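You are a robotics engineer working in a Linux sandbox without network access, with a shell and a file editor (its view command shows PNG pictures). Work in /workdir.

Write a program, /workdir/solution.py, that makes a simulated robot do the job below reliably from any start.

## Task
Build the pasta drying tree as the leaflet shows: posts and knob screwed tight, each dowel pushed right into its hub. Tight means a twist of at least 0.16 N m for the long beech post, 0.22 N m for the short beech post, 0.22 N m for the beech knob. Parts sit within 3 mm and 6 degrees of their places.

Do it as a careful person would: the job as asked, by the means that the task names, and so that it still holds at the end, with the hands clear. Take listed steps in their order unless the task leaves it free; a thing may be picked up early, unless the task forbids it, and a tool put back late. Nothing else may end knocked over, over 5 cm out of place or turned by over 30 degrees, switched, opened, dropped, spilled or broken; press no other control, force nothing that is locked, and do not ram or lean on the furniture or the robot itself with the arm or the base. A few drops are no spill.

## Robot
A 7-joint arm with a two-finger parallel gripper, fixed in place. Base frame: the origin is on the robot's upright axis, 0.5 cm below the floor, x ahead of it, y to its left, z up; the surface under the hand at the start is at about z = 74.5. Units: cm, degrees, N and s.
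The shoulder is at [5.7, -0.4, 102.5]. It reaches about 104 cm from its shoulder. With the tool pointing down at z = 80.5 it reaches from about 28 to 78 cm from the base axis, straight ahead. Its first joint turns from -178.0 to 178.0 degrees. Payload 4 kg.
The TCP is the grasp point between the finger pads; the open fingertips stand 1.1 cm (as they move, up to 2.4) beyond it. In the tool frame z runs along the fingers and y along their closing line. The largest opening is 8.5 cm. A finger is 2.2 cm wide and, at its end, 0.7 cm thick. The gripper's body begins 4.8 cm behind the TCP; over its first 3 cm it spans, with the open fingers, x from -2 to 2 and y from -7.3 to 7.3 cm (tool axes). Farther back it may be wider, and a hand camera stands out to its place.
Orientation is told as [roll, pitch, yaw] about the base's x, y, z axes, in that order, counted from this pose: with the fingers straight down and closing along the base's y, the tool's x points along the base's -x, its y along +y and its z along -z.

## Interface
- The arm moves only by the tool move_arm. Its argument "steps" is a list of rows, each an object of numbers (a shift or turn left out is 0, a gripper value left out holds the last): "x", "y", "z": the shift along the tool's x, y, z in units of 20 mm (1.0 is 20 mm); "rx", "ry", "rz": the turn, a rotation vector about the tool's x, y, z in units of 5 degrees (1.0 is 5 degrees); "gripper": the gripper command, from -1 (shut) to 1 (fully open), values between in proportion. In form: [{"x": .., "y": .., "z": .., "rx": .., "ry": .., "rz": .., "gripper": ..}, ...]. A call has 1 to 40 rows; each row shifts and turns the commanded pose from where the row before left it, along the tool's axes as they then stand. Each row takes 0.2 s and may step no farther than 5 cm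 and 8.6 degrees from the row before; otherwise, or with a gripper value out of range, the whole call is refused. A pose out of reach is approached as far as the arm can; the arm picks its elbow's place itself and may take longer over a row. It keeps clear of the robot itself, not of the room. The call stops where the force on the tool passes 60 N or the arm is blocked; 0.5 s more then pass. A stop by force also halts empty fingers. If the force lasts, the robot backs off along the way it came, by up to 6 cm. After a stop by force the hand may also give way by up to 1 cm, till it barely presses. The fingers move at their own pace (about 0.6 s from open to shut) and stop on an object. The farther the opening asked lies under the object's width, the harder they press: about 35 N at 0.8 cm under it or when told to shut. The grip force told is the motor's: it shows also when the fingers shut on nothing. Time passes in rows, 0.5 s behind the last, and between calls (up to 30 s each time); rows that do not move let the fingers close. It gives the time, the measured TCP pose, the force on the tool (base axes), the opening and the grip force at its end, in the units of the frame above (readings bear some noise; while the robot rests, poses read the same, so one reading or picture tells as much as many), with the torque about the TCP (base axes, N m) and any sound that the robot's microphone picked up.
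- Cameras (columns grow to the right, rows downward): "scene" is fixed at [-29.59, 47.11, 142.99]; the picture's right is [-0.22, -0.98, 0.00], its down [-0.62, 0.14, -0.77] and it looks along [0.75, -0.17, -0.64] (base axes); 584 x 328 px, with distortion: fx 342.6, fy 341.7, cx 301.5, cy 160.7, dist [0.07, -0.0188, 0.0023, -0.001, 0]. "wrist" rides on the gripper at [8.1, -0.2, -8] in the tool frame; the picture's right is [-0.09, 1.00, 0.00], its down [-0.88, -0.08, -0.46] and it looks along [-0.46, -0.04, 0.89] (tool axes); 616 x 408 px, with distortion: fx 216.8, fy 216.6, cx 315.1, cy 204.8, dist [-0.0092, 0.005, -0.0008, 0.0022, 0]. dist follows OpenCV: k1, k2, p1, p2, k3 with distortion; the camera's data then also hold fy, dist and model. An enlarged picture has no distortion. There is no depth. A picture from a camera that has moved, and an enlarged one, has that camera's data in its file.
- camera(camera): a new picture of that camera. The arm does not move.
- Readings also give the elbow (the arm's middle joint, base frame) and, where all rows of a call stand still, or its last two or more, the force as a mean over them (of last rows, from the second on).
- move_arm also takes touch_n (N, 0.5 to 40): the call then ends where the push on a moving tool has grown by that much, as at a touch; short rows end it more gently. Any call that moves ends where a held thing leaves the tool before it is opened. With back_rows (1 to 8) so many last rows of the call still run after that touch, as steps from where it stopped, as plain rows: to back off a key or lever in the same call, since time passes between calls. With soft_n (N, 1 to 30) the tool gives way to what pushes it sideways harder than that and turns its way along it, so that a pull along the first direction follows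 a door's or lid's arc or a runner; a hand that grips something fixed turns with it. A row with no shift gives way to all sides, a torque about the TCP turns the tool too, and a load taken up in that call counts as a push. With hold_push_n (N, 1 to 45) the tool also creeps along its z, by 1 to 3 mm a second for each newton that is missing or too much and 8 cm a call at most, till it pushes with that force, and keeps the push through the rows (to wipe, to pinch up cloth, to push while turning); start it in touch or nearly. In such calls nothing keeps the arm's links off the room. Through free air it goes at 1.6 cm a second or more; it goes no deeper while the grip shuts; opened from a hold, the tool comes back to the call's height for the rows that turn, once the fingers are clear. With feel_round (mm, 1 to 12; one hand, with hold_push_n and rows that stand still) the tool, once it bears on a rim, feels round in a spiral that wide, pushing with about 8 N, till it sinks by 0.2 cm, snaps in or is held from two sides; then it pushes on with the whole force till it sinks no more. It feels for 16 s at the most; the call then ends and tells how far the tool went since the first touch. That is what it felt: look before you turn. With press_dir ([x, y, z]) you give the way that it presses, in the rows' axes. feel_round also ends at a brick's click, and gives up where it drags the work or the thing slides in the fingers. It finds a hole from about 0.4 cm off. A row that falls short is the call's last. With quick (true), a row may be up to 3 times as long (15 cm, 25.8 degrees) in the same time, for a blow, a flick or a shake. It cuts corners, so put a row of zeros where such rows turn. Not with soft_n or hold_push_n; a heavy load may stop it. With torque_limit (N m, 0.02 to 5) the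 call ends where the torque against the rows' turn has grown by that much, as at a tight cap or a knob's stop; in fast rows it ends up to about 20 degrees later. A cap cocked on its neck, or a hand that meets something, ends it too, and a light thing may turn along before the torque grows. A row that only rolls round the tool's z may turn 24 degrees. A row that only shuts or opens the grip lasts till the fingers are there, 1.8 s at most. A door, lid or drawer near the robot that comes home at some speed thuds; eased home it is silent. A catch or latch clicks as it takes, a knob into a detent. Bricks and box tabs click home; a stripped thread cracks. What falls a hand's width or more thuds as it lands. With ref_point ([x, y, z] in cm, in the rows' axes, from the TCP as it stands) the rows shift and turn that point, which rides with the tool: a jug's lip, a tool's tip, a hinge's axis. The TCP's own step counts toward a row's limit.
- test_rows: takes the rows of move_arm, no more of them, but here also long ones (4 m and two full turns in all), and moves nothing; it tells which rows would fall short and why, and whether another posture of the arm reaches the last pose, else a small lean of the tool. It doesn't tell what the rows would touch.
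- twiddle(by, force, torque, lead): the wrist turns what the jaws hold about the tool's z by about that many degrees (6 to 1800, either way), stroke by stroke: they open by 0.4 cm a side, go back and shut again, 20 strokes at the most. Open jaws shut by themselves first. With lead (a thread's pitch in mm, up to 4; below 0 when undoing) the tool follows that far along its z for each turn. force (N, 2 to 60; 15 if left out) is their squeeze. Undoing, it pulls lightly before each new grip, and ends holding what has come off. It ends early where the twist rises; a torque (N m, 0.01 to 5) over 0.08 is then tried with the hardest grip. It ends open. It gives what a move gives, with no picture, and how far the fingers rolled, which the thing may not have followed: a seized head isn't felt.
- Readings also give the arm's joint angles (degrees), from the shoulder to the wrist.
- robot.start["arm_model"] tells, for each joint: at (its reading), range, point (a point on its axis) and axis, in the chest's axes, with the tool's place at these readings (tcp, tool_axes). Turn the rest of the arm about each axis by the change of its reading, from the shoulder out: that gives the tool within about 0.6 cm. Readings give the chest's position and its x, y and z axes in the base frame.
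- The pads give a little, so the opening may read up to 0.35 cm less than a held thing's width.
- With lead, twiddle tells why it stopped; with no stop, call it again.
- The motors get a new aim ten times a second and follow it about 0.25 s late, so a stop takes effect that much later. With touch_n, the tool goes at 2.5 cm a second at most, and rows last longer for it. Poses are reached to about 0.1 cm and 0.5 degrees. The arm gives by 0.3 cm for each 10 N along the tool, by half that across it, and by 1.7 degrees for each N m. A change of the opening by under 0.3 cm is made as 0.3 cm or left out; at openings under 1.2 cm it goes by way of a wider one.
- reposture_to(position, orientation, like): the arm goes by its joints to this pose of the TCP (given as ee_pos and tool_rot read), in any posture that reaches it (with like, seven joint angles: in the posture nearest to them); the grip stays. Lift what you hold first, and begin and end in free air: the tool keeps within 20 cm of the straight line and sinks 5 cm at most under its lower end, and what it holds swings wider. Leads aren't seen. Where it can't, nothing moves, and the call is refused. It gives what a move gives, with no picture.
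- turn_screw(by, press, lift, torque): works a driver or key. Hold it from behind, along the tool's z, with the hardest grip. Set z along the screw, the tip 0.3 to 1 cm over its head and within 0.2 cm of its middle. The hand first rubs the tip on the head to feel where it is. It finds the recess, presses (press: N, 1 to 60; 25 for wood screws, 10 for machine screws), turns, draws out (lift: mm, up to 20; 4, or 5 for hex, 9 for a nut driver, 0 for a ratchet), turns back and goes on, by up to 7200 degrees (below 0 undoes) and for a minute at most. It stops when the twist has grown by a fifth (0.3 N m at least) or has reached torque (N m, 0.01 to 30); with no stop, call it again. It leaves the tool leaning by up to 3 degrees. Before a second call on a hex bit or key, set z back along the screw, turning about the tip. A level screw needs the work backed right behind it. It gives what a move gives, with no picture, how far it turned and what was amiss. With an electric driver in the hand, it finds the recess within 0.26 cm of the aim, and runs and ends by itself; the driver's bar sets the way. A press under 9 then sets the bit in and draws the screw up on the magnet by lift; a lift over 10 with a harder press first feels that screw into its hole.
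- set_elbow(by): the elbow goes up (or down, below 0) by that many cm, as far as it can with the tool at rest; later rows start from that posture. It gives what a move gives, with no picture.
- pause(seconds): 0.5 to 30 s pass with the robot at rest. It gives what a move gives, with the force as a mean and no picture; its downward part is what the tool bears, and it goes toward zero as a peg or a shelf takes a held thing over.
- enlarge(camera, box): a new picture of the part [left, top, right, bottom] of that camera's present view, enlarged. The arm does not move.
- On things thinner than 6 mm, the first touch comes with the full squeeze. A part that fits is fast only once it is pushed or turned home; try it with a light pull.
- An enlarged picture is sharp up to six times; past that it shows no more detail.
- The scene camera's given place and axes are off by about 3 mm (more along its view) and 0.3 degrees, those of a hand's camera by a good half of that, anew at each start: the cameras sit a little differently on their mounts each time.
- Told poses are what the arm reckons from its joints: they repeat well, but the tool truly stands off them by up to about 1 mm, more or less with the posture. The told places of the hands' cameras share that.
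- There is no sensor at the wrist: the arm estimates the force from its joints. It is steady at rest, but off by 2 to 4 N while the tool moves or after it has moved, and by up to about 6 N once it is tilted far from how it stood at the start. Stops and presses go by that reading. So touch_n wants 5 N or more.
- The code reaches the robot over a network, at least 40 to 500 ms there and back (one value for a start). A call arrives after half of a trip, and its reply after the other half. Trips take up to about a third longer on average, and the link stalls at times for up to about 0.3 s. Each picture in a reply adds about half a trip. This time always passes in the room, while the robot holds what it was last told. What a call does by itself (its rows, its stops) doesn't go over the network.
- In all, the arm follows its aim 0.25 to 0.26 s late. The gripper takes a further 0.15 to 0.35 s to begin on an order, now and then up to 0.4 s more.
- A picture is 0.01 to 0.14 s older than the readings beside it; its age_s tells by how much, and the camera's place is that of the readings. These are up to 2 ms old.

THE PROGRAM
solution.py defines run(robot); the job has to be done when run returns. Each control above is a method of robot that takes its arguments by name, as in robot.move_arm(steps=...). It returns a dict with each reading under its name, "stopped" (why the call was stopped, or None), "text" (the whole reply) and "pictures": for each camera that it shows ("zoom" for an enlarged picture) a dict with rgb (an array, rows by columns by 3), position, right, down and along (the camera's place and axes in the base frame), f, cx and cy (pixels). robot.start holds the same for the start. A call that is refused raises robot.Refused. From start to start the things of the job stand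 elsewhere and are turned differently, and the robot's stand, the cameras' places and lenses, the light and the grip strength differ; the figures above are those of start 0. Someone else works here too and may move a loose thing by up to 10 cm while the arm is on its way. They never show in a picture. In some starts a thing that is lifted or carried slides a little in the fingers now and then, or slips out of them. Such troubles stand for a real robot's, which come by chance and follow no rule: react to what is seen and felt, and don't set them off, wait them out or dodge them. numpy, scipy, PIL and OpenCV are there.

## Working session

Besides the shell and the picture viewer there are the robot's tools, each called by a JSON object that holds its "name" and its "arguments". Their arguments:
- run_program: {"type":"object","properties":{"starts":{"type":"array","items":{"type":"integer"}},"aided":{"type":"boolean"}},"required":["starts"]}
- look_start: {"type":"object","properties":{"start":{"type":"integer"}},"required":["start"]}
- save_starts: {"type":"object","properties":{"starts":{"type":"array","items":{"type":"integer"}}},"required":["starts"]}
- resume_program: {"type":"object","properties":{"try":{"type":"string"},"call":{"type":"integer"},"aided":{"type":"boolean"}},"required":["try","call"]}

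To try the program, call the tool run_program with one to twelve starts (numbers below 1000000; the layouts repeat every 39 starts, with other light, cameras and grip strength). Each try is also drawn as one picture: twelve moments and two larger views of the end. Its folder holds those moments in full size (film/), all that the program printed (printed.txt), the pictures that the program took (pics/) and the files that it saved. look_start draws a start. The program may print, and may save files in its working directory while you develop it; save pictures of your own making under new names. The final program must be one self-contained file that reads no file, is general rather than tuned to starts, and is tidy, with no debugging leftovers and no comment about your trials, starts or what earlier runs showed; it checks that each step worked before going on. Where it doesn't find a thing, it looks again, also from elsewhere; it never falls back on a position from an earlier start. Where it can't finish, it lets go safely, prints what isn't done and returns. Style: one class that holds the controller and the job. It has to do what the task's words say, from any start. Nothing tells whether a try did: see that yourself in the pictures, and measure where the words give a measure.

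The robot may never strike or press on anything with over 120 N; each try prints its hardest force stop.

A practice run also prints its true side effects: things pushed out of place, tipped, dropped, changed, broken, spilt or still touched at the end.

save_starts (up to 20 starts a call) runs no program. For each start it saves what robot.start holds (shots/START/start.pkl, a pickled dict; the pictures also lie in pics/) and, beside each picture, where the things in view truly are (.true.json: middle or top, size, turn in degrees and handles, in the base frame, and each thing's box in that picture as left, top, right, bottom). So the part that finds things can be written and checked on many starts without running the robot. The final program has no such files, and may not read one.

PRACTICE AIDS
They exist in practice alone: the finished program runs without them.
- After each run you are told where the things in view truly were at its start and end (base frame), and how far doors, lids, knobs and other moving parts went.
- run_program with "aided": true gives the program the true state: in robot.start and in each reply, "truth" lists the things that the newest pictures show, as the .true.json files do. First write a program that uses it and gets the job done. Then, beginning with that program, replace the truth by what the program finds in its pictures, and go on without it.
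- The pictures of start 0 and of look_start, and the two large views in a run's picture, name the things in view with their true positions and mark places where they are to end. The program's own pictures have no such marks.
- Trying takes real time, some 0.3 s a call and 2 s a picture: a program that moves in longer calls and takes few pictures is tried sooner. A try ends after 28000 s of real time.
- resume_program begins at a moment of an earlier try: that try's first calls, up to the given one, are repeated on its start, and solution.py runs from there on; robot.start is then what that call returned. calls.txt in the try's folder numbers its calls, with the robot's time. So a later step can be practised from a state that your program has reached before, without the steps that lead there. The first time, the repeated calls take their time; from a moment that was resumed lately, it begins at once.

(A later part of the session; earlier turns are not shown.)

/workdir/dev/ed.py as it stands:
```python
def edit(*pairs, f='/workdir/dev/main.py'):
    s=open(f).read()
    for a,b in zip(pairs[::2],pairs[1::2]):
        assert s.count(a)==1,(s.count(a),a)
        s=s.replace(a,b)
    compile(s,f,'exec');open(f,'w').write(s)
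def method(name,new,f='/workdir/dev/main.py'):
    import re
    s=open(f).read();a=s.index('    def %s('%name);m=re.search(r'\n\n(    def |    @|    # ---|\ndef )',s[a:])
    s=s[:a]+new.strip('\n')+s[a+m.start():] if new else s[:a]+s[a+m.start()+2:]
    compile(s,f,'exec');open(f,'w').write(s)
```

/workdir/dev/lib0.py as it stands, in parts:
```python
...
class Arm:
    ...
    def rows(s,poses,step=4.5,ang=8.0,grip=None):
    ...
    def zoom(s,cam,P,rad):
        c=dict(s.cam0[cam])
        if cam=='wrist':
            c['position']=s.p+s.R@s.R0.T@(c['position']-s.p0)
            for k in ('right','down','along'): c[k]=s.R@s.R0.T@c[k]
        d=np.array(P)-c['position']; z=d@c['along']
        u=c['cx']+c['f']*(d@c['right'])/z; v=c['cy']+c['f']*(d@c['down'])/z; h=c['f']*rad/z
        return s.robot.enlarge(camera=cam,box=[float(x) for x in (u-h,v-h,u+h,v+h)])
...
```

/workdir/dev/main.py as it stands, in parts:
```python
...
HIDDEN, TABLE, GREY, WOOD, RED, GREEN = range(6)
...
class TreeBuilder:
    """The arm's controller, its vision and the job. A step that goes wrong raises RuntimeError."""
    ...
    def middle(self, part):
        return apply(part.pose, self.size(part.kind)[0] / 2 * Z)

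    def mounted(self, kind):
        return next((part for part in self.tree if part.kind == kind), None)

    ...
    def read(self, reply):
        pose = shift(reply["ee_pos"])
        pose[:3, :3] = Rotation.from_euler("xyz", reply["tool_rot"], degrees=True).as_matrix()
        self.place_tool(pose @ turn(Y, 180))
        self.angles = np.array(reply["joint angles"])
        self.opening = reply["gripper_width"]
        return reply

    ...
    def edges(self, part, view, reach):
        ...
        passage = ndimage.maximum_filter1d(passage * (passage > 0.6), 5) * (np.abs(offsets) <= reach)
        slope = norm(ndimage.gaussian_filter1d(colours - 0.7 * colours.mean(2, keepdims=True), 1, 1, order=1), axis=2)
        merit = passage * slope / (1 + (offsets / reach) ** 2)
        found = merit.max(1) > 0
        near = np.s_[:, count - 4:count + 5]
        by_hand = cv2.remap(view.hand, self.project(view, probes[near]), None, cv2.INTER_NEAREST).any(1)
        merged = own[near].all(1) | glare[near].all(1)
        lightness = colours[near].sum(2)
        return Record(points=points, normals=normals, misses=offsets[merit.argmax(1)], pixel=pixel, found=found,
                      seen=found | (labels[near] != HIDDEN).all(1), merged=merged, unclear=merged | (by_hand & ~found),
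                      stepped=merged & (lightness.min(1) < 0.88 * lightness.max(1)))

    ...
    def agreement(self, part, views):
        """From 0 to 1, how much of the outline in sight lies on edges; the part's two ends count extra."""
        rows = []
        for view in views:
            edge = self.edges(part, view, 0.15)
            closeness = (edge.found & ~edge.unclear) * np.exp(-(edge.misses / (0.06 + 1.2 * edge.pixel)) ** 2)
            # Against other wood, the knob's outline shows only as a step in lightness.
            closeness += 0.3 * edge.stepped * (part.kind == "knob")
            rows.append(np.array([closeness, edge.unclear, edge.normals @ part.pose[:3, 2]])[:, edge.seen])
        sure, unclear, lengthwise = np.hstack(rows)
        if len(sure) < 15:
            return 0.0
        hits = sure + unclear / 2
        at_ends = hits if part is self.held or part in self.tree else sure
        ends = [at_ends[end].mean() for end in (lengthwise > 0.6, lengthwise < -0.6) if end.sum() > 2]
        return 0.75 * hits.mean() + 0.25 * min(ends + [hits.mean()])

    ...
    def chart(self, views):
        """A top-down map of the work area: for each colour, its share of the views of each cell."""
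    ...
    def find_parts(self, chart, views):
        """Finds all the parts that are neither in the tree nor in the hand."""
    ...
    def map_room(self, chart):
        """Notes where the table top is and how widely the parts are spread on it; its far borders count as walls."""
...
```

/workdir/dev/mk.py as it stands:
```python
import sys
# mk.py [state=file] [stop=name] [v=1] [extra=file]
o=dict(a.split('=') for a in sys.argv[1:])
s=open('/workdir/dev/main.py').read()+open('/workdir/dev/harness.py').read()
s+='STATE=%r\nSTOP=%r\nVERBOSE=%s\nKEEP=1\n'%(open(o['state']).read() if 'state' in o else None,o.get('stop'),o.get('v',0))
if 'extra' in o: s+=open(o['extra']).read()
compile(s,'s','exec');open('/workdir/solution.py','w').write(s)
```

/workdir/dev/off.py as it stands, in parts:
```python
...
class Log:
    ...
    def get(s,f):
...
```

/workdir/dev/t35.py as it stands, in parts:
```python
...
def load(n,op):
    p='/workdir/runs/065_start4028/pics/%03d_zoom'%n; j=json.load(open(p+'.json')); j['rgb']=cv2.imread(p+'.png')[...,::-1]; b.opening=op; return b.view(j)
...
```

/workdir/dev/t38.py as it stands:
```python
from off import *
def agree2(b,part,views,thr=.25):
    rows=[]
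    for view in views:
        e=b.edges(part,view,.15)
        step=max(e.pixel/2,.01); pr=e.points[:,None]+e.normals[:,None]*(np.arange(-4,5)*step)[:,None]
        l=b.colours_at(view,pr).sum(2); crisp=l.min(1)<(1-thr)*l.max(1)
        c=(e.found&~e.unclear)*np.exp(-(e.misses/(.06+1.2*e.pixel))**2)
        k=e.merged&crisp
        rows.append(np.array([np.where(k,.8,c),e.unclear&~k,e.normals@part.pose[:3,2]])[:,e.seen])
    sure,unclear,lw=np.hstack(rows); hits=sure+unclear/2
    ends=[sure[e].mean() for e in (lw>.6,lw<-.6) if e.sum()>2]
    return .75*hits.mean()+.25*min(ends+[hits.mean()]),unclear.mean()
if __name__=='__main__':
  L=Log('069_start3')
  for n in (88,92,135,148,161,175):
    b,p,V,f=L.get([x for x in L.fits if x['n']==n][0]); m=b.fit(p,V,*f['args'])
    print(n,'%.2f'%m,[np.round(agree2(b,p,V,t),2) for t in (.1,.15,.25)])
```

```bash
cd /workdir/dev && cp main_069.py main.py && python - <<'E'
from ed import *
edit('''        return Record(points=points, normals=normals, misses=offsets[merit.argmax(1)], pixel=pixel, found=found,
                      seen=found | (labels[near] != HIDDEN).all(1), merged=merged, unclear=merged | (by_hand & ~found))
''','''        # Against other wood, a close view still shows the knob's outline as a step in lightness.
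        lightness = colours[near].sum(2)
        stepped = merged & (lightness.min(1) < 0.88 * lightness.max(1)) & (part.kind == "knob" and pixel < 0.05)
        return Record(points=points, normals=normals, misses=offsets[merit.argmax(1)], pixel=pixel, found=found,
                      seen=found | (labels[near] != HIDDEN).all(1), merged=merged, stepped=stepped,
                      unclear=(merged | (by_hand & ~found)) & ~stepped)
''',
'''            rows.append(np.array([closeness, edge.unclear,''','''            closeness[edge.stepped] = 0.8
            rows.append(np.array([closeness, edge.unclear,''')
E
python t38.py | cut -c1-9; cat > t40.py <<'E'
from off import *
from multiprocessing import Pool
OLD={}; exec(open('/workdir/dev/main_063.py').read(),OLD)
def one(run):
    out=[]
    L=Log(run)
    for f in [f for f in L.fits if f['kind']=='survey']:
        b,_,V,_=L.get(f)
        if b.mounted('knob') or (b.held and b.held.kind=='knob'): continue
        ch=b.chart(V); b.map_room(ch); o=OLD['TreeBuilder'].__new__(OLD['TreeBuilder']); vars(o).update(vars(b))
        n=TreeBuilder.__new__(TreeBuilder); vars(n).update(vars(b))
        cache={}
        def cached(s):
            g=s.guesses
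            def h(kind,pose,views):
                k=(kind,pose.round(5).tobytes())
                if k not in cache: cache[k]=list(g(kind,pose,views))
                return cache[k]
            s.guesses=h
        cached(o); cached(n)
        D=lambda F:{(p.kind,tuple(b.middle(p).round(1).tolist()),round(float(p.pose[2,2]),1)) for p in F}
        A,B=D(o.find_parts(ch,V)),D(n.find_parts(ch,V))
        out.append('%s %d '%(run,f['n'])+('same' if A==B else 'old %s new %s'%(A-B,B-A)))
    return out
if __name__=='__main__':
    runs=sorted(d.split('/')[-2] for pat in ('069','061','039','037') for d in glob.glob('/workdir/runs/%s_*/log.pkl'%pat))
    with Pool(2) as P:
        for o in P.imap(one,runs): [print(l,flush=True) for l in o]
E
OMP_NUM_THREADS=1 timeout 570 python t40.py > t40.out; grep -c same t40.out; grep -v same t40.out; tail -1 t40.out
```

```text
88 0.93 [
92 0.83 [
135 0.66 
148 0.57 
161 0.56 
175 0.51 
54
069_start3 86 old {('knob', (39.2, -24.7, 76.3), 1.0)} new {('knob', (39.0, -24.6, 76.3), -1.0)}
069_start3 133 old {('knob', (42.9, -29.2, 76.0), 0.2)} new {('knob', (42.5, -29.2, 76.3), -1.0)}
069_start4028 82 old {('knob', (43.3, 27.7, 76.2), 1.0)} new {('knob', (43.1, 27.5, 76.3), -1.0)}
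069_start4028 119 old {('knob', (49.7, 24.9, 76.2), 1.0)} new {('knob', (49.6, 24.9, 76.3), -1.0)}
069_start829 85 old {('knob', (52.3, 7.8, 76.2), 1.0)} new {('knob', (52.1, 7.7, 76.3), -1.0)}
069_start829 85 old {('knob', (52.3, 7.8, 76.2), 1.0)} new {('knob', (52.1, 7.7, 76.3), -1.0)}
```

```bash
cd /workdir && cp dev/main.py solution.py && cp dev/main.py dev/main_070.py && awk 'length>120' solution.py; python -m pyflakes solution.py 2>&1 | head; diff dev/main_063.py solution.py; ls runs | tail -6; python -c "print([(s,s%39) for s in range(5003,5003+42*12,42)])"; cat dev/chk.py
```

```text
python3.13: No module named pyflakes
108a109,112
> def on_end(pose):
>     return abs(pose[2, 2]) > 0.99
> 
> 
204a209,211
>     def end_for_end(self, kind):
>         return shift(self.size(kind)[0] * Z) @ turn(X, 180)
> 
252c259,260
<         return hard + excess(span, 66) / 60 + excess(25, bend) / 100 + excess(roll, 90) / 400 + roll / 4000
---
>         soft = excess(span, 66) / 60 + excess(25, bend) / 100 + (excess(twist, 90) + excess(roll, 90)) / 400
>         return hard + soft + roll / 4000
255,256c263,265
<         """Whether the shoulder has swung round to its far side, where its first joint soon runs out."""
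<         return self.angles[1] < -10 or abs(self.angles[0] - self.joints(self.tool)[0]) > 110
---
>         """Whether the shoulder, the elbow or the wrist has swung round to its far side, where joints soon run out."""
>         swing, lift, spin, _, _, bend, _ = self.angles
>         return min(lift, bend) < -10 or abs(spin) > 115 or abs(swing - self.joints(self.tool)[0]) > 110
525a535,537
>         # Against other wood, a close view still shows the knob's outline as a step in lightness.
>         lightness = colours[near].sum(2)
>         stepped = merged & (lightness.min(1) < 0.88 * lightness.max(1)) & (part.kind == "knob" and pixel < 0.05)
527c539,540
<                       seen=found | (labels[near] != HIDDEN).all(1), merged=merged, unclear=merged | (by_hand & ~found))
---
>                       seen=found | (labels[near] != HIDDEN).all(1), merged=merged, stepped=stepped,
>                       unclear=(merged | (by_hand & ~found)) & ~stepped)
573a587
>             closeness[edge.stepped] = 0.8
621c635,636
<             return [shift([*chart.cells[peak][:2], self.table]) for peak in peaks]
---
>             stances = [np.eye(4)] + [self.end_for_end(kind)] * (kind == "knob")
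>             return [shift([*chart.cells[peak][:2], self.table]) @ stance for peak in peaks for stance in stances]
673c688
<             tilt = 0 if pose[2, 2] > 0.99 else 5
---
>             tilt = 0 if on_end(pose) else 5
783c798
<         tilt = 0 if part.pose[2, 2] > 0.99 else 2 * doubt
---
>         tilt = 0 if on_end(part.pose) else 2 * doubt
858c873
<             poses.append(part.pose @ shift(self.size(part.kind)[0] * Z) @ turn(X, 180))
---
>             poses.append(part.pose @ self.end_for_end(part.kind))
862c877
<                 cost = here.cost + there.cost + rank * (0.5 if part.pose[2, 2] > 0.99 else 0.06)
---
>                 cost = here.cost + there.cost + rank * (0.5 if on_end(part.pose) else 0.06)
942c957
<         slants = (0, -12, 12, -24, 24) if self.slender(part.kind) else (68, 45, 24, 0, -24)
---
>         slants = (0, -12, 12, -24, 24) if self.slender(part.kind) else (68, 45, 24, 0, -24, -52)
067_start4028
068_start4028
069_start24
069_start3
069_start4028
069_start829
[(5003, 11), (5045, 14), (5087, 17), (5129, 20), (5171, 23), (5213, 26), (5255, 29), (5297, 32), (5339, 35), (5381, 38), (5423, 2), (5465, 5)]
# chk.py RUN < lines "start  green xyz  5 short xyz  red xyz  6 long xyz"; also tiles the last frames
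import sys,json,glob,numpy as np,cv2
def scale(l):
    for f in glob.glob('/workdir/shots/%d/**/*.true.json'%l,recursive=True):
        d=json.load(open(f)); d=d if isinstance(d,list) else next(v for v in d.values() if isinstance(v,list) and v and isinstance(v[0],dict))
        for t in d:
            if 'base' in t['name']: return t['size'][0]/17
for l in sys.stdin:
    v=np.array(l.replace(',',' ').split(),float); s=int(v[0]); p=v[1:].reshape(13,3); S=scale(s%39); o=[]
    for hub,ds,r in((p[0],p[1:6],6.89),(p[6],p[7:],9.39)):
        gap=np.linalg.norm((ds-hub)[:,:2],axis=1)-r*S; dz=ds[:,2]-hub[2]
        o.append('gap %.2f..%.2f dz %.1f..%.1f worst %.2f'%(gap.min(),gap.max(),dz.min(),dz.max(),np.hypot(gap,dz).max()))
    print(s,'S %.3f'%S,'hubs %+.2f |'%(p[6,2]-p[0,2]-10.3*S),' | '.join(o))
```

{"name": "run_program", "arguments": {"starts": [5003,5046,5089,5129,5171,5214,5257,5297,5340,5383,5424,5469]}}

```text
start 5003: the program ran to its end; ended at 1932 s after 669 calls; force stops 0; side effects: none; picture: runs/070_start5003/film.png
truly, at the start (base frame, cm): marble base middle [51.7, 45.8, 75.7], turned -122.0 degrees; green hub middle [29.7, 30.7, 75.4], turned -88.0 degrees; short dowel middle [18.1, 77.3, 76.0], turned -65.0 degrees; short dowel middle [19.4, 74.6, 76.0], turned -65.0 degrees; short dowel middle [20.8, 71.4, 76.0], turned -65.0 degrees; short dowel middle [22.2, 68.5, 76.0], turned -65.0 degrees; short dowel middle [23.5, 65.8, 76.0], turned -65.0 degrees; red hub middle [26.5, 38.5, 75.4], turned 14.0 degrees; long dowel middle [61.5, 21.7, 76.0], turned -53.0 degrees; long dowel middle [63.6, 19.0, 76.0], turned -53.0 degrees; long dowel middle [65.6, 16.4, 76.0], turned -53.0 degrees; long dowel middle [67.5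, 13.9, 76.0], turned -53.0 degrees; long dowel middle [69.5, 11.3, 76.0], turned -53.0 degrees; long dowel middle [71.4, 8.7, 76.0], turned -53.0 degrees; long beech post middle [39.0, 62.0, 75.8], turned 76.0 degrees; short beech post middle [54.5, 27.9, 75.8], turned -74.0 degrees
truly, at the end (base frame, cm): marble base middle [33.9, 38.0, 75.7], turned -114.0 degrees; green hub middle [33.9, 38.0, 90.3], turned -83.0 degrees; short dowel middle [29.1, 43.0, 90.3], turned -136.0 degrees; short dowel middle [40.8, 36.7, 90.2], turned 79.0 degrees; short dowel middle [34.8, 31.1, 90.2], turned 6.0 degrees; short dowel middle [27.6, 35.0, 90.2], turned -65.0 degrees; short dowel middle [37.3, 44.1, 90.3], turned -29.0 degrees; red hub middle [33.9, 38.0, 100.6], turned 20.0 degrees; long dowel middle [35.6, 47.3, 100.5], turned -10.0 degrees; long dowel middle [32.2, 28.6, 100.6], turned 170.0 degrees; long dowel middle [42.9, 41.2, 100.6], turned -70.0 degrees; long dowel middle [25.0, 34.8, 100.7], turned 109.0 degrees; long dowel middle [26.7, 44.1, 100.6], turned 50.0 degrees; long dowel middle [41.1, 31.8, 100.6], turned -131.0 degrees; long beech post middle [33.9, 38.0, 84.5], turned -55.0 degrees; short beech post middle [33.9, 38.0, 97.4], turned -71.0 degrees
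The tree is built.

start 5046: the program ran to its end; ended at 1774 s after 709 calls; force stops 0; side effects: none; picture: runs/070_start5046/film.png
truly, at the start (base frame, cm): marble base middle [29.3, 41.4, 75.9], turned -28.0 degrees; green hub middle [41.7, 30.6, 75.6], turned -31.0 degrees; short dowel middle [2.2, 61.4, 76.1], turned -6.0 degrees; short dowel middle [5.2, 61.1, 76.1], turned -6.0 degrees; short dowel middle [8.1, 60.7, 76.1], turned -6.0 degrees; short dowel middle [10.9, 60.4, 76.1], turned -6.0 degrees; short dowel middle [14.1, 60.1, 76.1], turned -6.0 degrees; red hub middle [30.4, 18.9, 75.6], turned -107.0 degrees; long dowel middle [52.7, 16.2, 76.1], turned -14.0 degrees; long dowel middle [55.8, 15.4, 76.1], turned -14.0 degrees; long dowel middle [58.7, 14.7, 76.1], turned -14.0 degrees; long dowel middle [61.6, 14.0, 76.1], turned -14.0 degrees; long dowel middle [64.3, 13.3, 76.1], turned -14.0 degrees; long dowel middle [67.2, 12.6, 76.1], turned -14.0 degrees; long beech post middle [38.7, 57.2, 75.9], turned -10.0 degrees; short beech post middle [52.9, 32.8, 75.9], turned 145.0 degrees
truly, at the end (base frame, cm): marble base middle [29.9, 41.3, 75.9], turned -43.0 degrees; green hub middle [29.8, 41.3, 89.4], turned -17.0 degrees; short dowel middle [36.0, 39.3, 89.4], turned -108.0 degrees; short dowel middle [26.0, 46.5, 89.4], turned 36.0 degrees; short dowel middle [23.7, 39.2, 89.4], turned 108.0 degrees; short dowel middle [29.9, 34.8, 89.4], turned -179.0 degrees; short dowel middle [33.6, 46.6, 89.4], turned -35.0 degrees; red hub middle [29.9, 41.3, 99.1], turned -92.0 degrees; long dowel middle [30.3, 50.1, 99.0], turned -2.0 degrees; long dowel middle [29.5, 32.5, 99.0], turned 177.0 degrees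; long dowel middle [37.8, 45.4, 99.0], turned -62.0 degrees; long dowel middle [22.2, 37.1, 99.0], turned 118.0 degrees; long dowel middle [22.5, 46.0, 99.1], turned 58.0 degrees; long dowel middle [37.3, 36.5, 99.0], turned -123.0 degrees; long beech post middle [29.9, 41.3, 84.0], turned 99.0 degrees; short beech post middle [29.9, 41.3, 96.0], turned -118.0 degrees
The tree is built.

start 5089: the program ran to its end; ended at 1903 s after 753 calls; force stops 0; side effects: none; picture: runs/070_start5089/film.png
truly, at the start (base frame, cm): marble base middle [56.7, 7.9, 74.7], turned -99.0 degrees; green hub middle [38.4, -10.4, 74.4], turned -40.0 degrees; short dowel middle [54.2, 46.0, 75.0], turned -109.0 degrees; short dowel middle [53.2, 43.2, 75.0], turned -109.0 degrees; short dowel middle [52.2, 40.3, 75.0], turned -109.0 degrees; short dowel middle [51.2, 37.5, 75.0], turned -109.0 degrees; short dowel middle [50.2, 34.6, 75.0], turned -109.0 degrees; red hub middle [34.1, 16.5, 74.4], turned -97.0 degrees; long dowel middle [46.7, -19.3, 75.0], turned -64.0 degrees; long dowel middle [48.1, -22.2, 75.0], turned -64.0 degrees; long dowel middle [49.4, -25.0, 75.0], turned -64.0 degrees; long dowel middle [50.6, -27.5, 75.0], turned -64.0 degrees; long dowel middle [52.0, -30.4, 75.0], turned -64.0 degrees; long dowel middle [53.3, -33.1, 75.0], turned -64.0 degrees; long beech post middle [46.0, 19.3, 74.8], turned 88.0 degrees; short beech post middle [62.4, -13.0, 74.8], turned -46.0 degrees
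truly, at the end (base frame, cm): marble base middle [49.1, 6.2, 74.7], turned -174.0 degrees; green hub middle [49.1, 6.2, 88.3], turned -90.0 degrees; short dowel middle [53.0, 11.5, 88.3], turned 144.0 degrees; short dowel middle [49.0, -0.3, 88.3], turned 179.0 degrees; short dowel middle [42.9, 4.3, 88.3], turned 106.0 degrees; short dowel middle [45.3, 11.5, 88.3], turned 35.0 degrees; short dowel middle [55.3, 4.3, 88.3], turned -107.0 degrees; red hub middle [49.1, 6.2, 98.0], turned 160.0 degrees; long dowel middle [57.5, 3.2, 98.0], turned -110.0 degrees; long dowel middle [40.8, 9.3, 97.9], turned 70.0 degrees; long dowel middle [56.0, 11.9, 98.0], turned -50.0 degrees; long dowel middle [42.4, 0.5, 98.0], turned 131.0 degrees; long dowel middle [50.7, -2.5, 97.9], turned -170.0 degrees; long dowel middle [47.5, 15.0, 98.1], turned 11.0 degrees; long beech post middle [49.1, 6.2, 82.9], turned 42.0 degrees; short beech post middle [49.1, 6.2, 95.0], turned -93.0 degrees
The tree is built.

start 5129: the program ran to its end; ended at 1806 s after 704 calls; force stops 0; side effects: none; picture: runs/070_start5129/film.png
truly, at the start (base frame, cm): marble base middle [50.4, -5.4, 75.8], turned -104.0 degrees; green hub middle [40.9, -28.2, 75.5], turned -70.0 degrees; short dowel middle [57.6, 35.0, 76.1], turned -91.0 degrees; short dowel middle [57.6, 31.9, 76.1], turned -91.0 degrees; short dowel middle [57.5, 28.8, 76.1], turned -91.0 degrees; short dowel middle [57.5, 25.7, 76.1], turned -91.0 degrees; short dowel middle [57.4, 22.6, 76.1], turned -91.0 degrees; red hub middle [36.8, 8.9, 75.5], turned 57.0 degrees; long dowel middle [53.6, -34.5, 76.1], turned -83.0 degrees; long dowel middle [54.0, -37.6, 76.1], turned -83.0 degrees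; long dowel middle [54.4, -40.7, 76.1], turned -83.0 degrees; long dowel middle [54.8, -43.7, 76.1], turned -83.0 degrees; long dowel middle [55.2, -46.8, 76.1], turned -83.0 degrees; long dowel middle [55.5, -49.7, 76.1], turned -83.0 degrees; long beech post middle [56.3, -21.5, 75.9], turned -12.0 degrees; short beech post middle [59.7, 9.1, 75.9], turned 112.0 degrees
truly, at the end (base frame, cm): marble base middle [50.6, -5.6, 75.8], turned -175.0 degrees; green hub middle [50.7, -5.6, 89.8], turned -101.0 degrees; short dowel middle [55.5, -1.0, 89.8], turned -46.0 degrees; short dowel middle [49.4, -12.2, 89.7], turned 169.0 degrees; short dowel middle [44.0, -6.3, 89.7], turned 96.0 degrees; short dowel middle [47.8, 0.4, 89.8], turned 25.0 degrees; short dowel middle [56.5, -8.9, 89.8], turned -120.0 degrees; red hub middle [50.6, -5.6, 99.7], turned -31.0 degrees; long dowel middle [58.4, -10.3, 99.7], turned -121.0 degrees; long dowel middle [42.9, -0.8, 99.7], turned 59.0 degrees; long dowel middle [58.7, -1.3, 99.7], turned -62.0 degrees; long dowel middle [42.6, -9.9, 99.8], turned 118.0 degrees; long dowel middle [50.4, -14.7, 99.7], turned 178.0 degrees; long dowel middle [50.9, 3.5, 99.8], turned -2.0 degrees; long beech post middle [50.6, -5.6, 84.2], turned 85.0 degrees; short beech post middle [50.6, -5.6, 96.6], turned 96.0 degrees
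Trouble: the knob is not where it was.
The tree is built.

start 5171: the program ran to its end; ended at 2047 s after 686 calls; force stops 0; side effects: none; picture: runs/070_start5171/film.png
truly, at the start (base frame, cm): marble base middle [47.3, -17.4, 76.4], turned -99.0 degrees; green hub middle [40.2, -31.6, 76.1], turned -102.0 degrees; short dowel middle [58.8, 19.9, 76.7], turned -110.0 degrees; short dowel middle [57.7, 17.0, 76.7], turned -110.0 degrees; short dowel middle [56.7, 14.2, 76.7], turned -110.0 degrees; short dowel middle [55.6, 11.4, 76.7], turned -110.0 degrees; short dowel middle [54.6, 8.6, 76.7], turned -110.0 degrees; red hub middle [35.4, 4.6, 76.1], turned 3.0 degrees; long dowel middle [36.7, -44.1, 76.7], turned -62.0 degrees; long dowel middle [38.1, -46.7, 76.7], turned -62.0 degrees; long dowel middle [39.4, -49.2, 76.7], turned -62.0 degrees; long dowel middle [41.0, -52.1, 76.7], turned -62.0 degrees; long dowel middle [42.4, -54.7, 76.7], turned -62.0 degrees; long dowel middle [43.7, -57.2, 76.7], turned -62.0 degrees; long beech post middle [56.9, -29.3, 76.5], turned 73.0 degrees; short beech post middle [53.0, -3.2, 76.5], turned -175.0 degrees
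truly, at the end (base frame, cm): marble base middle [47.6, -18.0, 76.4], turned -119.0 degrees; green hub middle [47.6, -17.9, 90.0], turned -91.0 degrees; short dowel middle [51.5, -12.8, 90.0], turned -37.0 degrees; short dowel middle [47.4, -24.5, 90.0], turned 179.0 degrees; short dowel middle [41.3, -19.8, 90.0], turned 106.0 degrees; short dowel middle [43.9, -12.6, 90.0], turned 35.0 degrees; short dowel middle [53.7, -20.1, 90.0], turned -110.0 degrees; red hub middle [47.6, -18.0, 99.7], turned -53.0 degrees; long dowel middle [52.9, -25.0, 99.7], turned -143.0 degrees; long dowel middle [42.2, -10.9, 99.7], turned 37.0 degrees; long dowel middle [56.4, -16.9, 99.7], turned -83.0 degrees; long dowel middle [38.8, -19.1, 99.7], turned 97.0 degrees; long dowel middle [51.1, -9.8, 99.7], turned -23.0 degrees; long dowel middle [44.1, -26.1, 99.7], turned -23.0 degrees; long beech post middle [47.6, -18.0, 84.6], turned -140.0 degrees; short beech post middle [47.6, -18.0, 96.7], turned -146.0 degrees
Trouble: the long post did not go onto its stud.
The tree is built.

start 5214: the program ran to its end; ended at 1898 s after 813 calls; force stops 0; side effects: none; picture: runs/070_start5214/film.png
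truly, at the start (base frame, cm): marble base middle [41.4, 52.3, 75.0], turned 150.0 degrees; green hub middle [49.5, 32.6, 74.7], turned -69.0 degrees; short dowel middle [2.5, 69.4, 75.3], turned -23.0 degrees; short dowel middle [5.2, 68.2, 75.3], turned -23.0 degrees; short dowel middle [7.7, 67.1, 75.3], turned -23.0 degrees; short dowel middle [10.7, 65.9, 75.3], turned -23.0 degrees; short dowel middle [13.2, 64.8, 75.3], turned -23.0 degrees; red hub middle [27.7, 36.5, 74.7], turned -39.0 degrees; long dowel middle [58.4, 32.5, 75.3], turned -37.0 degrees; long dowel middle [60.8, 30.7, 75.3], turned -37.0 degrees; long dowel middle [63.1, 28.9, 75.3], turned -37.0 degrees; long dowel middle [65.5, 27.1, 75.3], turned -37.0 degrees; long dowel middle [67.9, 25.3, 75.3], turned -37.0 degrees; long dowel middle [70.2, 23.5, 75.3], turned -37.0 degrees; long beech post middle [52.9, 44.3, 75.1], turned -129.0 degrees; short beech post middle [28.7, 62.6, 75.1], turned 85.0 degrees
truly, at the end (base frame, cm): marble base middle [31.4, 40.3, 75.0], turned 102.0 degrees; green hub middle [31.3, 40.4, 88.4], turned -82.0 degrees; short dowel middle [26.9, 45.0, 88.4], turned -136.0 degrees; short dowel middle [37.6, 39.3, 88.4], turned -100.0 degrees; short dowel middle [32.2, 34.0, 88.3], turned -172.0 degrees; short dowel middle [25.6, 37.5, 88.3], turned 116.0 degrees; short dowel middle [34.4, 46.0, 88.3], turned -28.0 degrees; red hub middle [31.4, 40.4, 97.9], turned -94.0 degrees; long dowel middle [32.1, 49.1, 97.9], turned -5.0 degrees; long dowel middle [30.8, 31.7, 97.9], turned 176.0 degrees; long dowel middle [39.2, 44.3, 97.9], turned -64.0 degrees; long dowel middle [23.6, 36.5, 97.8], turned 117.0 degrees; long dowel middle [24.1, 45.2, 98.0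], turned 57.0 degrees; long dowel middle [38.7, 35.6, 97.8], turned -123.0 degrees; long beech post middle [31.4, 40.3, 83.0], turned 60.0 degrees; short beech post middle [31.4, 40.3, 94.9], turned -120.0 degrees
The tree is built.

start 5257: the program ran to its end; ended at 1794 s after 710 calls; force stops 0; side effects: none; picture: runs/070_start5257/film.png
truly, at the start (base frame, cm): marble base middle [51.2, -5.0, 74.8], turned -97.0 degrees; green hub middle [35.4, -3.8, 74.5], turned 163.0 degrees; short dowel middle [48.0, 34.2, 75.0], turned -106.0 degrees; short dowel middle [47.2, 31.3, 75.0], turned -106.0 degrees; short dowel middle [46.4, 28.5, 75.0], turned -106.0 degrees; short dowel middle [45.6, 25.6, 75.0], turned -106.0 degrees; short dowel middle [44.7, 22.8, 75.0], turned -106.0 degrees; red hub middle [45.5, 13.6, 74.5], turned 45.0 degrees; long dowel middle [37.0, -34.8, 75.0], turned -84.0 degrees; long dowel middle [37.3, -37.8, 75.0], turned -84.0 degrees; long dowel middle [37.6, -40.7, 75.0], turned -84.0 degrees; long dowel middle [37.9, -43.6, 75.0], turned -84.0 degrees; long dowel middle [38.2, -46.6, 75.0], turned -84.0 degrees; long dowel middle [38.5, -49.5, 75.0], turned -84.0 degrees; long beech post middle [48.3, -24.1, 74.8], turned 62.0 degrees; short beech post middle [66.2, 10.3, 74.8], turned -71.0 degrees
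truly, at the end (base frame, cm): marble base middle [51.7, -4.6, 74.8], turned 131.0 degrees; green hub middle [51.7, -4.7, 88.1], turned 40.0 degrees; short dowel middle [56.6, -0.5, 88.1], turned -50.0 degrees; short dowel middle [50.0, -10.8, 88.1], turned 165.0 degrees; short dowel middle [45.3, -5.0, 88.1], turned 93.0 degrees; short dowel middle [49.4, 1.3, 88.1], turned 22.0 degrees; short dowel middle [57.1, -8.1, 88.1], turned -123.0 degrees; red hub middle [51.7, -4.6, 97.6], turned -91.0 degrees; long dowel middle [59.1, -9.2, 97.6], turned -122.0 degrees; long dowel middle [44.3, 0.0, 97.6], turned 58.0 degrees; long dowel middle [59.3, -0.5, 97.6], turned -62.0 degrees; long dowel middle [44.0, -8.7, 97.7], turned 118.0 degrees; long dowel middle [51.4, -13.3, 97.6], turned 178.0 degrees; long dowel middle [51.9, 4.1, 97.6], turned -2.0 degrees; long beech post middle [51.7, -4.6, 82.8], turned 88.0 degrees; short beech post middle [51.7, -4.6, 94.6], turned -69.0 degrees
Trouble: the fingers met something on their way to the red hub.
The tree is built.

start 5297: the program ran to its end; ended at 1703 s after 656 calls; force stops 0; side effects: none; picture: runs/070_start5297/film.png
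truly, at the start (base frame, cm): marble base middle [40.8, -3.5, 75.4], turned -165.0 degrees; green hub middle [40.2, -24.1, 75.0], turned -69.0 degrees; short dowel middle [45.0, 36.2, 75.7], turned -116.0 degrees; short dowel middle [43.5, 33.1, 75.7], turned -116.0 degrees; short dowel middle [42.1, 30.1, 75.7], turned -116.0 degrees; short dowel middle [40.6, 27.1, 75.7], turned -116.0 degrees; short dowel middle [39.1, 24.0, 75.7], turned -116.0 degrees; red hub middle [47.7, 14.2, 75.0], turned -132.0 degrees; long dowel middle [54.0, -34.8, 75.7], turned -103.0 degrees; long dowel middle [53.3, -38.1, 75.7], turned -103.0 degrees; long dowel middle [52.6, -41.4, 75.7], turned -103.0 degrees; long dowel middle [51.8, -44.9, 75.7], turned -103.0 degrees; long dowel middle [51.0, -48.2, 75.7], turned -103.0 degrees; long dowel middle [50.3, -51.5, 75.7], turned -103.0 degrees; long beech post middle [56.9, -4.0, 75.4], turned 99.0 degrees; short beech post middle [53.9, -27.9, 75.4], turned -53.0 degrees
truly, at the end (base frame, cm): marble base middle [43.5, -9.3, 75.4], turned -168.0 degrees; green hub middle [43.4, -9.3, 90.5], turned -28.0 degrees; short dowel middle [42.2, -16.5, 90.5], turned 170.0 degrees; short dowel middle [48.7, -4.3, 90.6], turned -46.0 degrees; short dowel middle [40.3, -2.8, 90.5], turned 26.0 degrees; short dowel middle [36.3, -10.3, 90.5], turned 98.0 degrees; short dowel middle [49.9, -12.7, 90.5], turned -118.0 degrees; red hub middle [43.5, -9.3, 101.4], turned -167.0 degrees; long dowel middle [33.8, -11.4, 101.3], turned 102.0 degrees; long dowel middle [53.1, -7.1, 101.3], turned -76.0 degrees; long dowel middle [50.2, -16.6, 101.3], turned -137.0 degrees; long dowel middle [36.9, -1.9, 101.4], turned 42.0 degrees; long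 dowel middle [40.4, -18.7, 101.3], turned 162.0 degrees; long dowel middle [46.6, 0.1, 101.4], turned -19.0 degrees; long beech post middle [43.5, -9.3, 84.5], turned -171.0 degrees; short beech post middle [43.5, -9.3, 98.0], turned 162.0 degrees
The tree is built.

start 5340: the program ran to its end; ended at 1849 s after 659 calls; force stops 0; side effects: none; picture: runs/070_start5340/film.png
truly, at the start (base frame, cm): marble base middle [56.0, 2.5, 75.6], turned 169.0 degrees; green hub middle [42.3, -3.9, 75.3], turned -16.0 degrees; short dowel middle [56.7, 40.9, 75.9], turned -67.0 degrees; short dowel middle [58.0, 37.7, 75.9], turned -67.0 degrees; short dowel middle [59.3, 34.7, 75.9], turned -67.0 degrees; short dowel middle [60.5, 31.7, 75.9], turned -67.0 degrees; short dowel middle [61.7, 29.0, 75.9], turned -67.0 degrees; red hub middle [34.1, -3.6, 75.3], turned -128.0 degrees; long dowel middle [46.3, -23.9, 75.9], turned -92.0 degrees; long dowel middle [46.2, -27.1, 75.9], turned -92.0 degrees; long dowel middle [46.1, -30.4, 75.9], turned -92.0 degrees; long dowel middle [45.9, -33.6, 75.9], turned -92.0 degrees; long dowel middle [45.8, -36.8, 75.9], turned -92.0 degrees; long dowel middle [45.7, -40.1, 75.9], turned -92.0 degrees; long beech post middle [52.1, 19.3, 75.6], turned 156.0 degrees; short beech post middle [59.1, -17.4, 75.6], turned -68.0 degrees
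truly, at the end (base frame, cm): marble base middle [51.4, 2.9, 75.6], turned 159.0 degrees; green hub middle [51.4, 3.0, 90.1], turned -6.0 degrees; short dowel middle [52.8, -3.9, 90.1], turned -169.0 degrees; short dowel middle [54.2, 9.3, 90.2], turned -24.0 degrees; short dowel middle [46.2, 7.6, 90.1], turned 48.0 degrees; short dowel middle [45.3, -0.5, 90.1], turned 120.0 degrees; short dowel middle [58.3, 2.2, 90.1], turned -97.0 degrees; red hub middle [51.3, 2.9, 100.5], turned -95.0 degrees; long dowel middle [59.9, 7.1, 100.5], turned -64.0 degrees; long dowel middle [42.7, -1.1, 100.5], turned 115.0 degrees; long dowel middle [59.2, -2.4, 100.5], turned -124.0 degrees; long dowel middle [43.4, 8.2, 100.5], turned 56.0 degrees; long dowel middle [50.6, -6.5, 100.5], turned 176.0 degrees; long dowel middle [52.0, 12.4, 100.5], turned -4.0 degrees; long beech post middle [51.4, 2.9, 84.3], turned -148.0 degrees; short beech post middle [51.4, 2.9, 97.3], turned -149.0 degrees
The tree is built.

start 5383: the program ran to its end; ended at 1887 s after 675 calls; force stops 0; side effects: none; picture: runs/070_start5383/film.png
truly, at the start (base frame, cm): marble base middle [36.4, 47.6, 76.7], turned 155.0 degrees; green hub middle [16.5, 51.2, 76.4], turned -58.0 degrees; short dowel middle [1.5, 73.3, 77.0], turned -3.0 degrees; short dowel middle [4.8, 73.1, 77.0], turned -3.0 degrees; short dowel middle [8.1, 72.9, 77.0], turned -3.0 degrees; short dowel middle [11.4, 72.7, 77.0], turned -3.0 degrees; short dowel middle [14.7, 72.5, 77.0], turned -3.0 degrees; red hub middle [40.3, 29.8, 76.4], turned -15.0 degrees; long dowel middle [59.3, 35.8, 77.0], turned -38.0 degrees; long dowel middle [61.8, 33.8, 77.0], turned -38.0 degrees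; long dowel middle [64.6, 31.7, 77.0], turned -38.0 degrees; long dowel middle [67.2, 29.6, 77.0], turned -38.0 degrees; long dowel middle [69.8, 27.6, 77.0], turned -38.0 degrees; long dowel middle [72.4, 25.5, 77.0], turned -38.0 degrees; long beech post middle [49.3, 60.9, 76.8], turned -156.0 degrees; short beech post middle [26.0, 63.3, 76.8], turned -134.0 degrees
truly, at the end (base frame, cm): marble base middle [30.7, 41.6, 76.7], turned 143.0 degrees; green hub middle [30.7, 41.7, 91.6], turned -78.0 degrees; short dowel middle [25.5, 46.5, 91.6], turned -133.0 degrees; short dowel middle [37.9, 40.9, 91.6], turned 84.0 degrees; short dowel middle [32.2, 34.6, 91.6], turned 11.0 degrees; short dowel middle [24.5, 38.1, 91.6], turned -60.0 degrees; short dowel middle [33.6, 48.2, 91.6], turned 156.0 degrees; red hub middle [30.7, 41.6, 102.3], turned -34.0 degrees; long dowel middle [31.5, 51.3, 102.3], turned -5.0 degrees; long dowel middle [29.9, 31.9, 102.3], turned 175.0 degrees; long dowel middle [39.5, 45.8, 102.3], turned -65.0 degrees; long dowel middle [21.9, 37.3, 102.2], turned 116.0 degrees; long dowel middle [22.6, 47.0, 102.4], turned 56.0 degrees; long dowel middle [38.8, 36.1, 102.4], turned -124.0 degrees; long beech post middle [30.7, 41.6, 85.7], turned -20.0 degrees; short beech post middle [30.7, 41.6, 98.9], turned -22.0 degrees
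Trouble: the knob is not where it was.
The tree is built.

start 5424: the program ran to its end; ended at 1709 s after 625 calls; force stops 0; side effects: none; picture: runs/070_start5424/film.png
truly, at the start (base frame, cm): marble base middle [42.5, 5.3, 75.8], turned 177.0 degrees; green hub middle [41.6, -15.7, 75.4], turned -101.0 degrees; short dowel middle [51.2, 44.9, 76.1], turned -88.0 degrees; short dowel middle [51.3, 41.6, 76.1], turned -88.0 degrees; short dowel middle [51.5, 38.3, 76.1], turned -88.0 degrees; short dowel middle [51.6, 35.0, 76.1], turned -88.0 degrees; short dowel middle [51.7, 31.6, 76.1], turned -88.0 degrees; red hub middle [44.9, 18.7, 75.4], turned -86.0 degrees; long dowel middle [55.6, -25.9, 76.1], turned -112.0 degrees; long dowel middle [54.4, -28.9, 76.1], turned -112.0 degrees; long dowel middle [53.1, -32.0, 76.1], turned -112.0 degrees; long dowel middle [51.9, -35.1, 76.1], turned -112.0 degrees; long dowel middle [50.6, -38.1, 76.1], turned -112.0 degrees; long dowel middle [49.4, -41.2, 76.1], turned -112.0 degrees; long beech post middle [54.4, 18.7, 75.8], turned -81.0 degrees; short beech post middle [53.8, -10.1, 75.8], turned 26.0 degrees
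truly, at the end (base frame, cm): marble base middle [46.0, 4.3, 75.8], turned 176.0 degrees; green hub middle [46.0, 4.3, 90.7], turned -72.0 degrees; short dowel middle [48.3, -2.6, 90.7], turned -162.0 degrees; short dowel middle [48.2, 11.1, 90.7], turned -17.0 degrees; short dowel middle [40.2, 8.4, 90.7], turned 55.0 degrees; short dowel middle [40.3, 0.0, 90.7], turned 127.0 degrees; short dowel middle [53.2, 4.3, 90.7], turned -90.0 degrees; red hub middle [46.0, 4.3, 101.3], turned -135.0 degrees; long dowel middle [55.4, 1.6, 101.2], turned -106.0 degrees; long dowel middle [36.6, 6.9, 101.3], turned 74.0 degrees; long dowel middle [39.1, -2.6, 101.3], turned 135.0 degrees; long dowel middle [52.9, 11.2, 101.3], turned -45.0 degrees; long dowel middle [48.5, -5.1, 101.3], turned -165.0 degrees; long dowel middle [43.4, 13.7, 101.3], turned 16.0 degrees; long beech post middle [46.0, 4.3, 84.7], turned -158.0 degrees; short beech post middle [46.0, 4.3, 98.0], turned 162.0 degrees
The tree is built.

start 5469: the program ran to its end; ended at 1404 s after 482 calls; force stops 0; side effects: none; picture: runs/070_start5469/film.png
truly, at the start (base frame, cm): marble base middle [48.2, 32.7, 75.2], turned -126.0 degrees; green hub middle [42.3, 11.6, 75.0], turned 175.0 degrees; short dowel middle [23.1, 67.7, 75.5], turned -77.0 degrees; short dowel middle [23.7, 64.7, 75.5], turned -77.0 degrees; short dowel middle [24.4, 61.6, 75.5], turned -77.0 degrees; short dowel middle [25.1, 58.6, 75.5], turned -77.0 degrees; short dowel middle [25.8, 55.5, 75.5], turned -77.0 degrees; red hub middle [30.8, 28.7, 75.0], turned 75.0 degrees; long dowel middle [68.8, 14.5, 75.5], turned -48.0 degrees; long dowel middle [70.9, 12.2, 75.5], turned -48.0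 degrees; long dowel middle [73.0, 9.8, 75.5], turned -48.0 degrees; long dowel middle [75.1, 7.5, 75.5], turned -48.0 degrees; long dowel middle [77.2, 5.2, 75.5], turned -48.0 degrees; long dowel middle [79.3, 2.9, 75.5], turned -48.0 degrees; long beech post middle [34.3, 47.7, 75.3], turned -144.0 degrees; short beech post middle [67.1, 40.8, 75.3], turned -29.0 degrees
truly, at the end (base frame, cm): marble base middle [44.7, 26.6, 75.2], turned -143.0 degrees; green hub middle [44.7, 26.6, 89.4], turned -177.0 degrees; short dowel middle [50.3, 22.9, 89.4], turned 56.0 degrees; short dowel middle [42.9, 20.1, 89.4], turned 164.0 degrees; short dowel middle [37.9, 26.3, 89.4], turned 93.0 degrees; short dowel middle [50.0, 30.8, 89.4], turned -52.0 degrees; short dowel middle [25.8, 55.4, 75.5], turned -77.0 degrees; red hub middle [44.6, 26.6, 99.4], turned 61.0 degrees; long dowel middle [68.8, 14.5, 75.5], turned -48.0 degrees; long dowel middle [70.9, 12.2, 75.5], turned -48.0 degrees; long dowel middle [73.0, 9.8, 75.5], turned -48.0 degrees; long dowel middle [75.1, 7.5, 75.5], turned -48.0 degrees; long dowel middle [77.2, 5.2, 75.5], turned -48.0 degrees; long dowel middle [79.3, 2.9, 75.5], turned -48.0 degrees; long beech post middle [44.7, 26.6, 83.7], turned 1.0 degrees; short beech post middle [44.7, 26.6, 96.3], turned -175.0 degrees
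Trouble: the short dowel is not where it was.
Trouble: no short dowel is in sight and in reach.
Trouble: the short dowel looks wrong from close by.
Trouble: no short dowel is in sight and in reach.
Trouble: no short dowel is in sight and in reach.
Trouble: the short dowel looks wrong from close by.
Trouble: no short dowel is in sight and in reach.
Trouble: no short dowel is in sight and in reach.
Trouble: the short dowel is not where it was.
Not done: push in short dowel 5, push in long dowel 1, push in long dowel 2, push in long dowel 3, push in long dowel 4, push in long dowel 5, push in long dowel 6.
```

```bash
cd /workdir; ls runs/070_start5469/pics/*.png | sed 's/.*\///; s/_zoom.png//' | tr '\n' ' '; python - <<'E'
import json,glob,numpy as np
for f in sorted(glob.glob('/workdir/runs/070_start5469/pics/*zoom.json')):
    j=json.load(open(f)); n=int(f.split('/')[-1].split('_')[0]); p=np.array(j['position'])
    if p[1]>45 and p[2]<105 and n>200: print(n,p.round(1),round(j['f']))
E
```

```text
000_scene.png 000_wrist.png 006 009 011 016 018 021 023 035 037 040 042 045 048 050 053 055 058 061 063 065 068 070 073 084 087 091 096 099 109 111 124 127 131 135 137 146 148 153 157 159 169 171 184 186 191 195 197 205 208 212 216 218 229 231 245 248 250 252 254 259 263 264 266 271 273 275 277 279 281 288 289 291 293 297 301 302 304 309 311 313 316 318 320 326 327 329 331 335 340 341 344 349 351 358 359 362 365 369 371 373 375 377 380 386 387 389 392 395 397 399 401 403 406 409 411 413 415 417 420 422 424 426 428 431 435 441 442 444 449 451 453 455 457 459 465 466 468 471 474 476 478 480 483 485 487 489 491 493 496 498 500 502 504 508 510 512 514 516 519 521 523 525 527 529 254 [37.1 60.1 91.8] 577
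259 [35.6 60.2 83.9] 354
293 [36.4 63.1 91.8] 575
297 [34.9 63.4 83.9] 354
331 [36.1 64.8 91.8] 581
335 [34.4 65.5 84. ] 359
392 [11.8 64.1 91.7] 572
417 [19.  70.6 91.3] 573
431 [11.6 65.1 91.6] 568
435 [12.9 65.3 83.7] 349
493 [24.7 73.6 91.9] 549
529 [37.5 58.2 91.6] 572
```

View /workdir/runs/070_start5469/film.png

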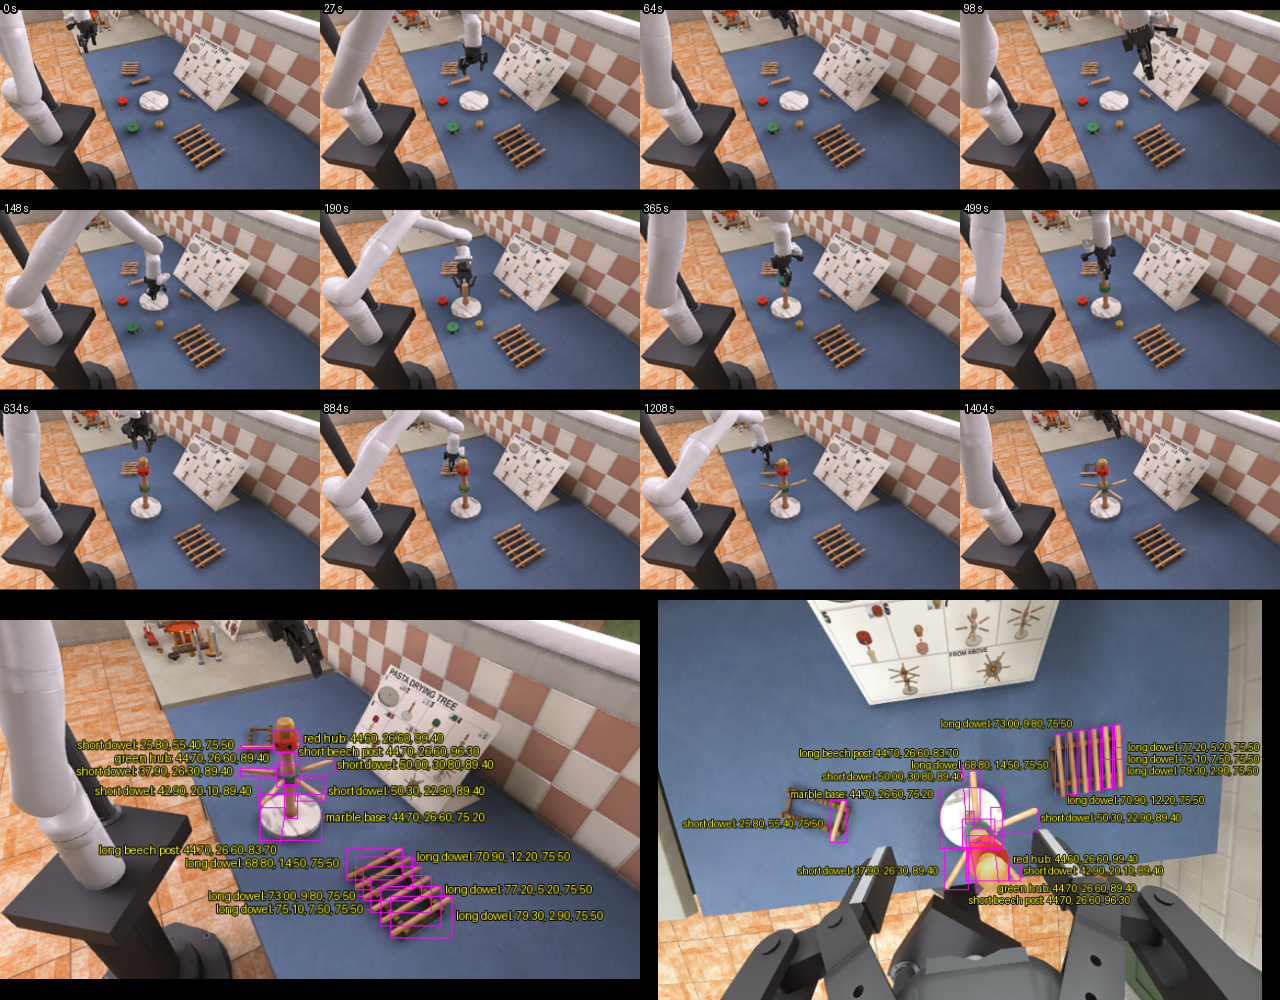

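```bash
cd /workdir && python dev/mk.py stop=get_bearings
```

```text
(no output)
```

{"name": "run_program", "arguments": {"starts": [5469], "aided": true}}

```text
start 5469: the program ran to its end; ended at 121 s after 54 calls; force stops 0; side effects: none; picture: runs/071_start5469/film.png
truly, at the start (base frame, cm): marble base middle [48.2, 32.7, 75.2], turned -126.0 degrees; green hub middle [42.3, 11.6, 75.0], turned 175.0 degrees; short dowel middle [23.1, 67.7, 75.5], turned -77.0 degrees; short dowel middle [23.7, 64.7, 75.5], turned -77.0 degrees; short dowel middle [24.4, 61.6, 75.5], turned -77.0 degrees; short dowel middle [25.1, 58.6, 75.5], turned -77.0 degrees; short dowel middle [25.8, 55.5, 75.5], turned -77.0 degrees; red hub middle [30.8, 28.7, 75.0], turned 75.0 degrees; long dowel middle [68.8, 14.5, 75.5], turned -48.0 degrees; long dowel middle [70.9, 12.2, 75.5], turned -48.0 degrees; long dowel middle [73.0, 9.8, 75.5], turned -48.0 degrees; long dowel middle [75.1, 7.5, 75.5], turned -48.0 degrees; long dowel middle [77.2, 5.2, 75.5], turned -48.0 degrees; long dowel middle [79.3, 2.9, 75.5], turned -48.0 degrees; long beech post middle [34.3, 47.7, 75.3], turned -144.0 degrees; short beech post middle [67.1, 40.8, 75.3], turned -29.0 degrees
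truly, at the end (base frame, cm): marble base middle [48.2, 32.7, 75.2], turned -126.0 degrees; green hub middle [42.3, 11.6, 75.0], turned 175.0 degrees; short dowel middle [23.1, 67.7, 75.5], turned -77.0 degrees; short dowel middle [23.7, 64.7, 75.5], turned -77.0 degrees; short dowel middle [24.4, 61.6, 75.5], turned -77.0 degrees; short dowel middle [25.1, 58.6, 75.5], turned -77.0 degrees; short dowel middle [25.8, 55.5, 75.5], turned -77.0 degrees; red hub middle [30.8, 28.7, 75.0], turned 75.0 degrees; long dowel middle [68.8, 14.5, 75.5], turned -48.0 degrees; long dowel middle [70.9, 12.2, 75.5], turned -48.0 degrees; long dowel middle [73.0, 9.8, 75.5], turned -48.0 degrees; long dowel middle [75.1, 7.5, 75.5], turned -48.0 degrees; long dowel middle [77.2, 5.2, 75.5], turned -48.0 degrees; long dowel middle [79.3, 2.9, 75.5], turned -48.0 degrees; long beech post middle [34.3, 47.7, 75.3], turned -144.0 degrees; short beech post middle [67.1, 40.8, 75.3], turned -29.0 degrees
```

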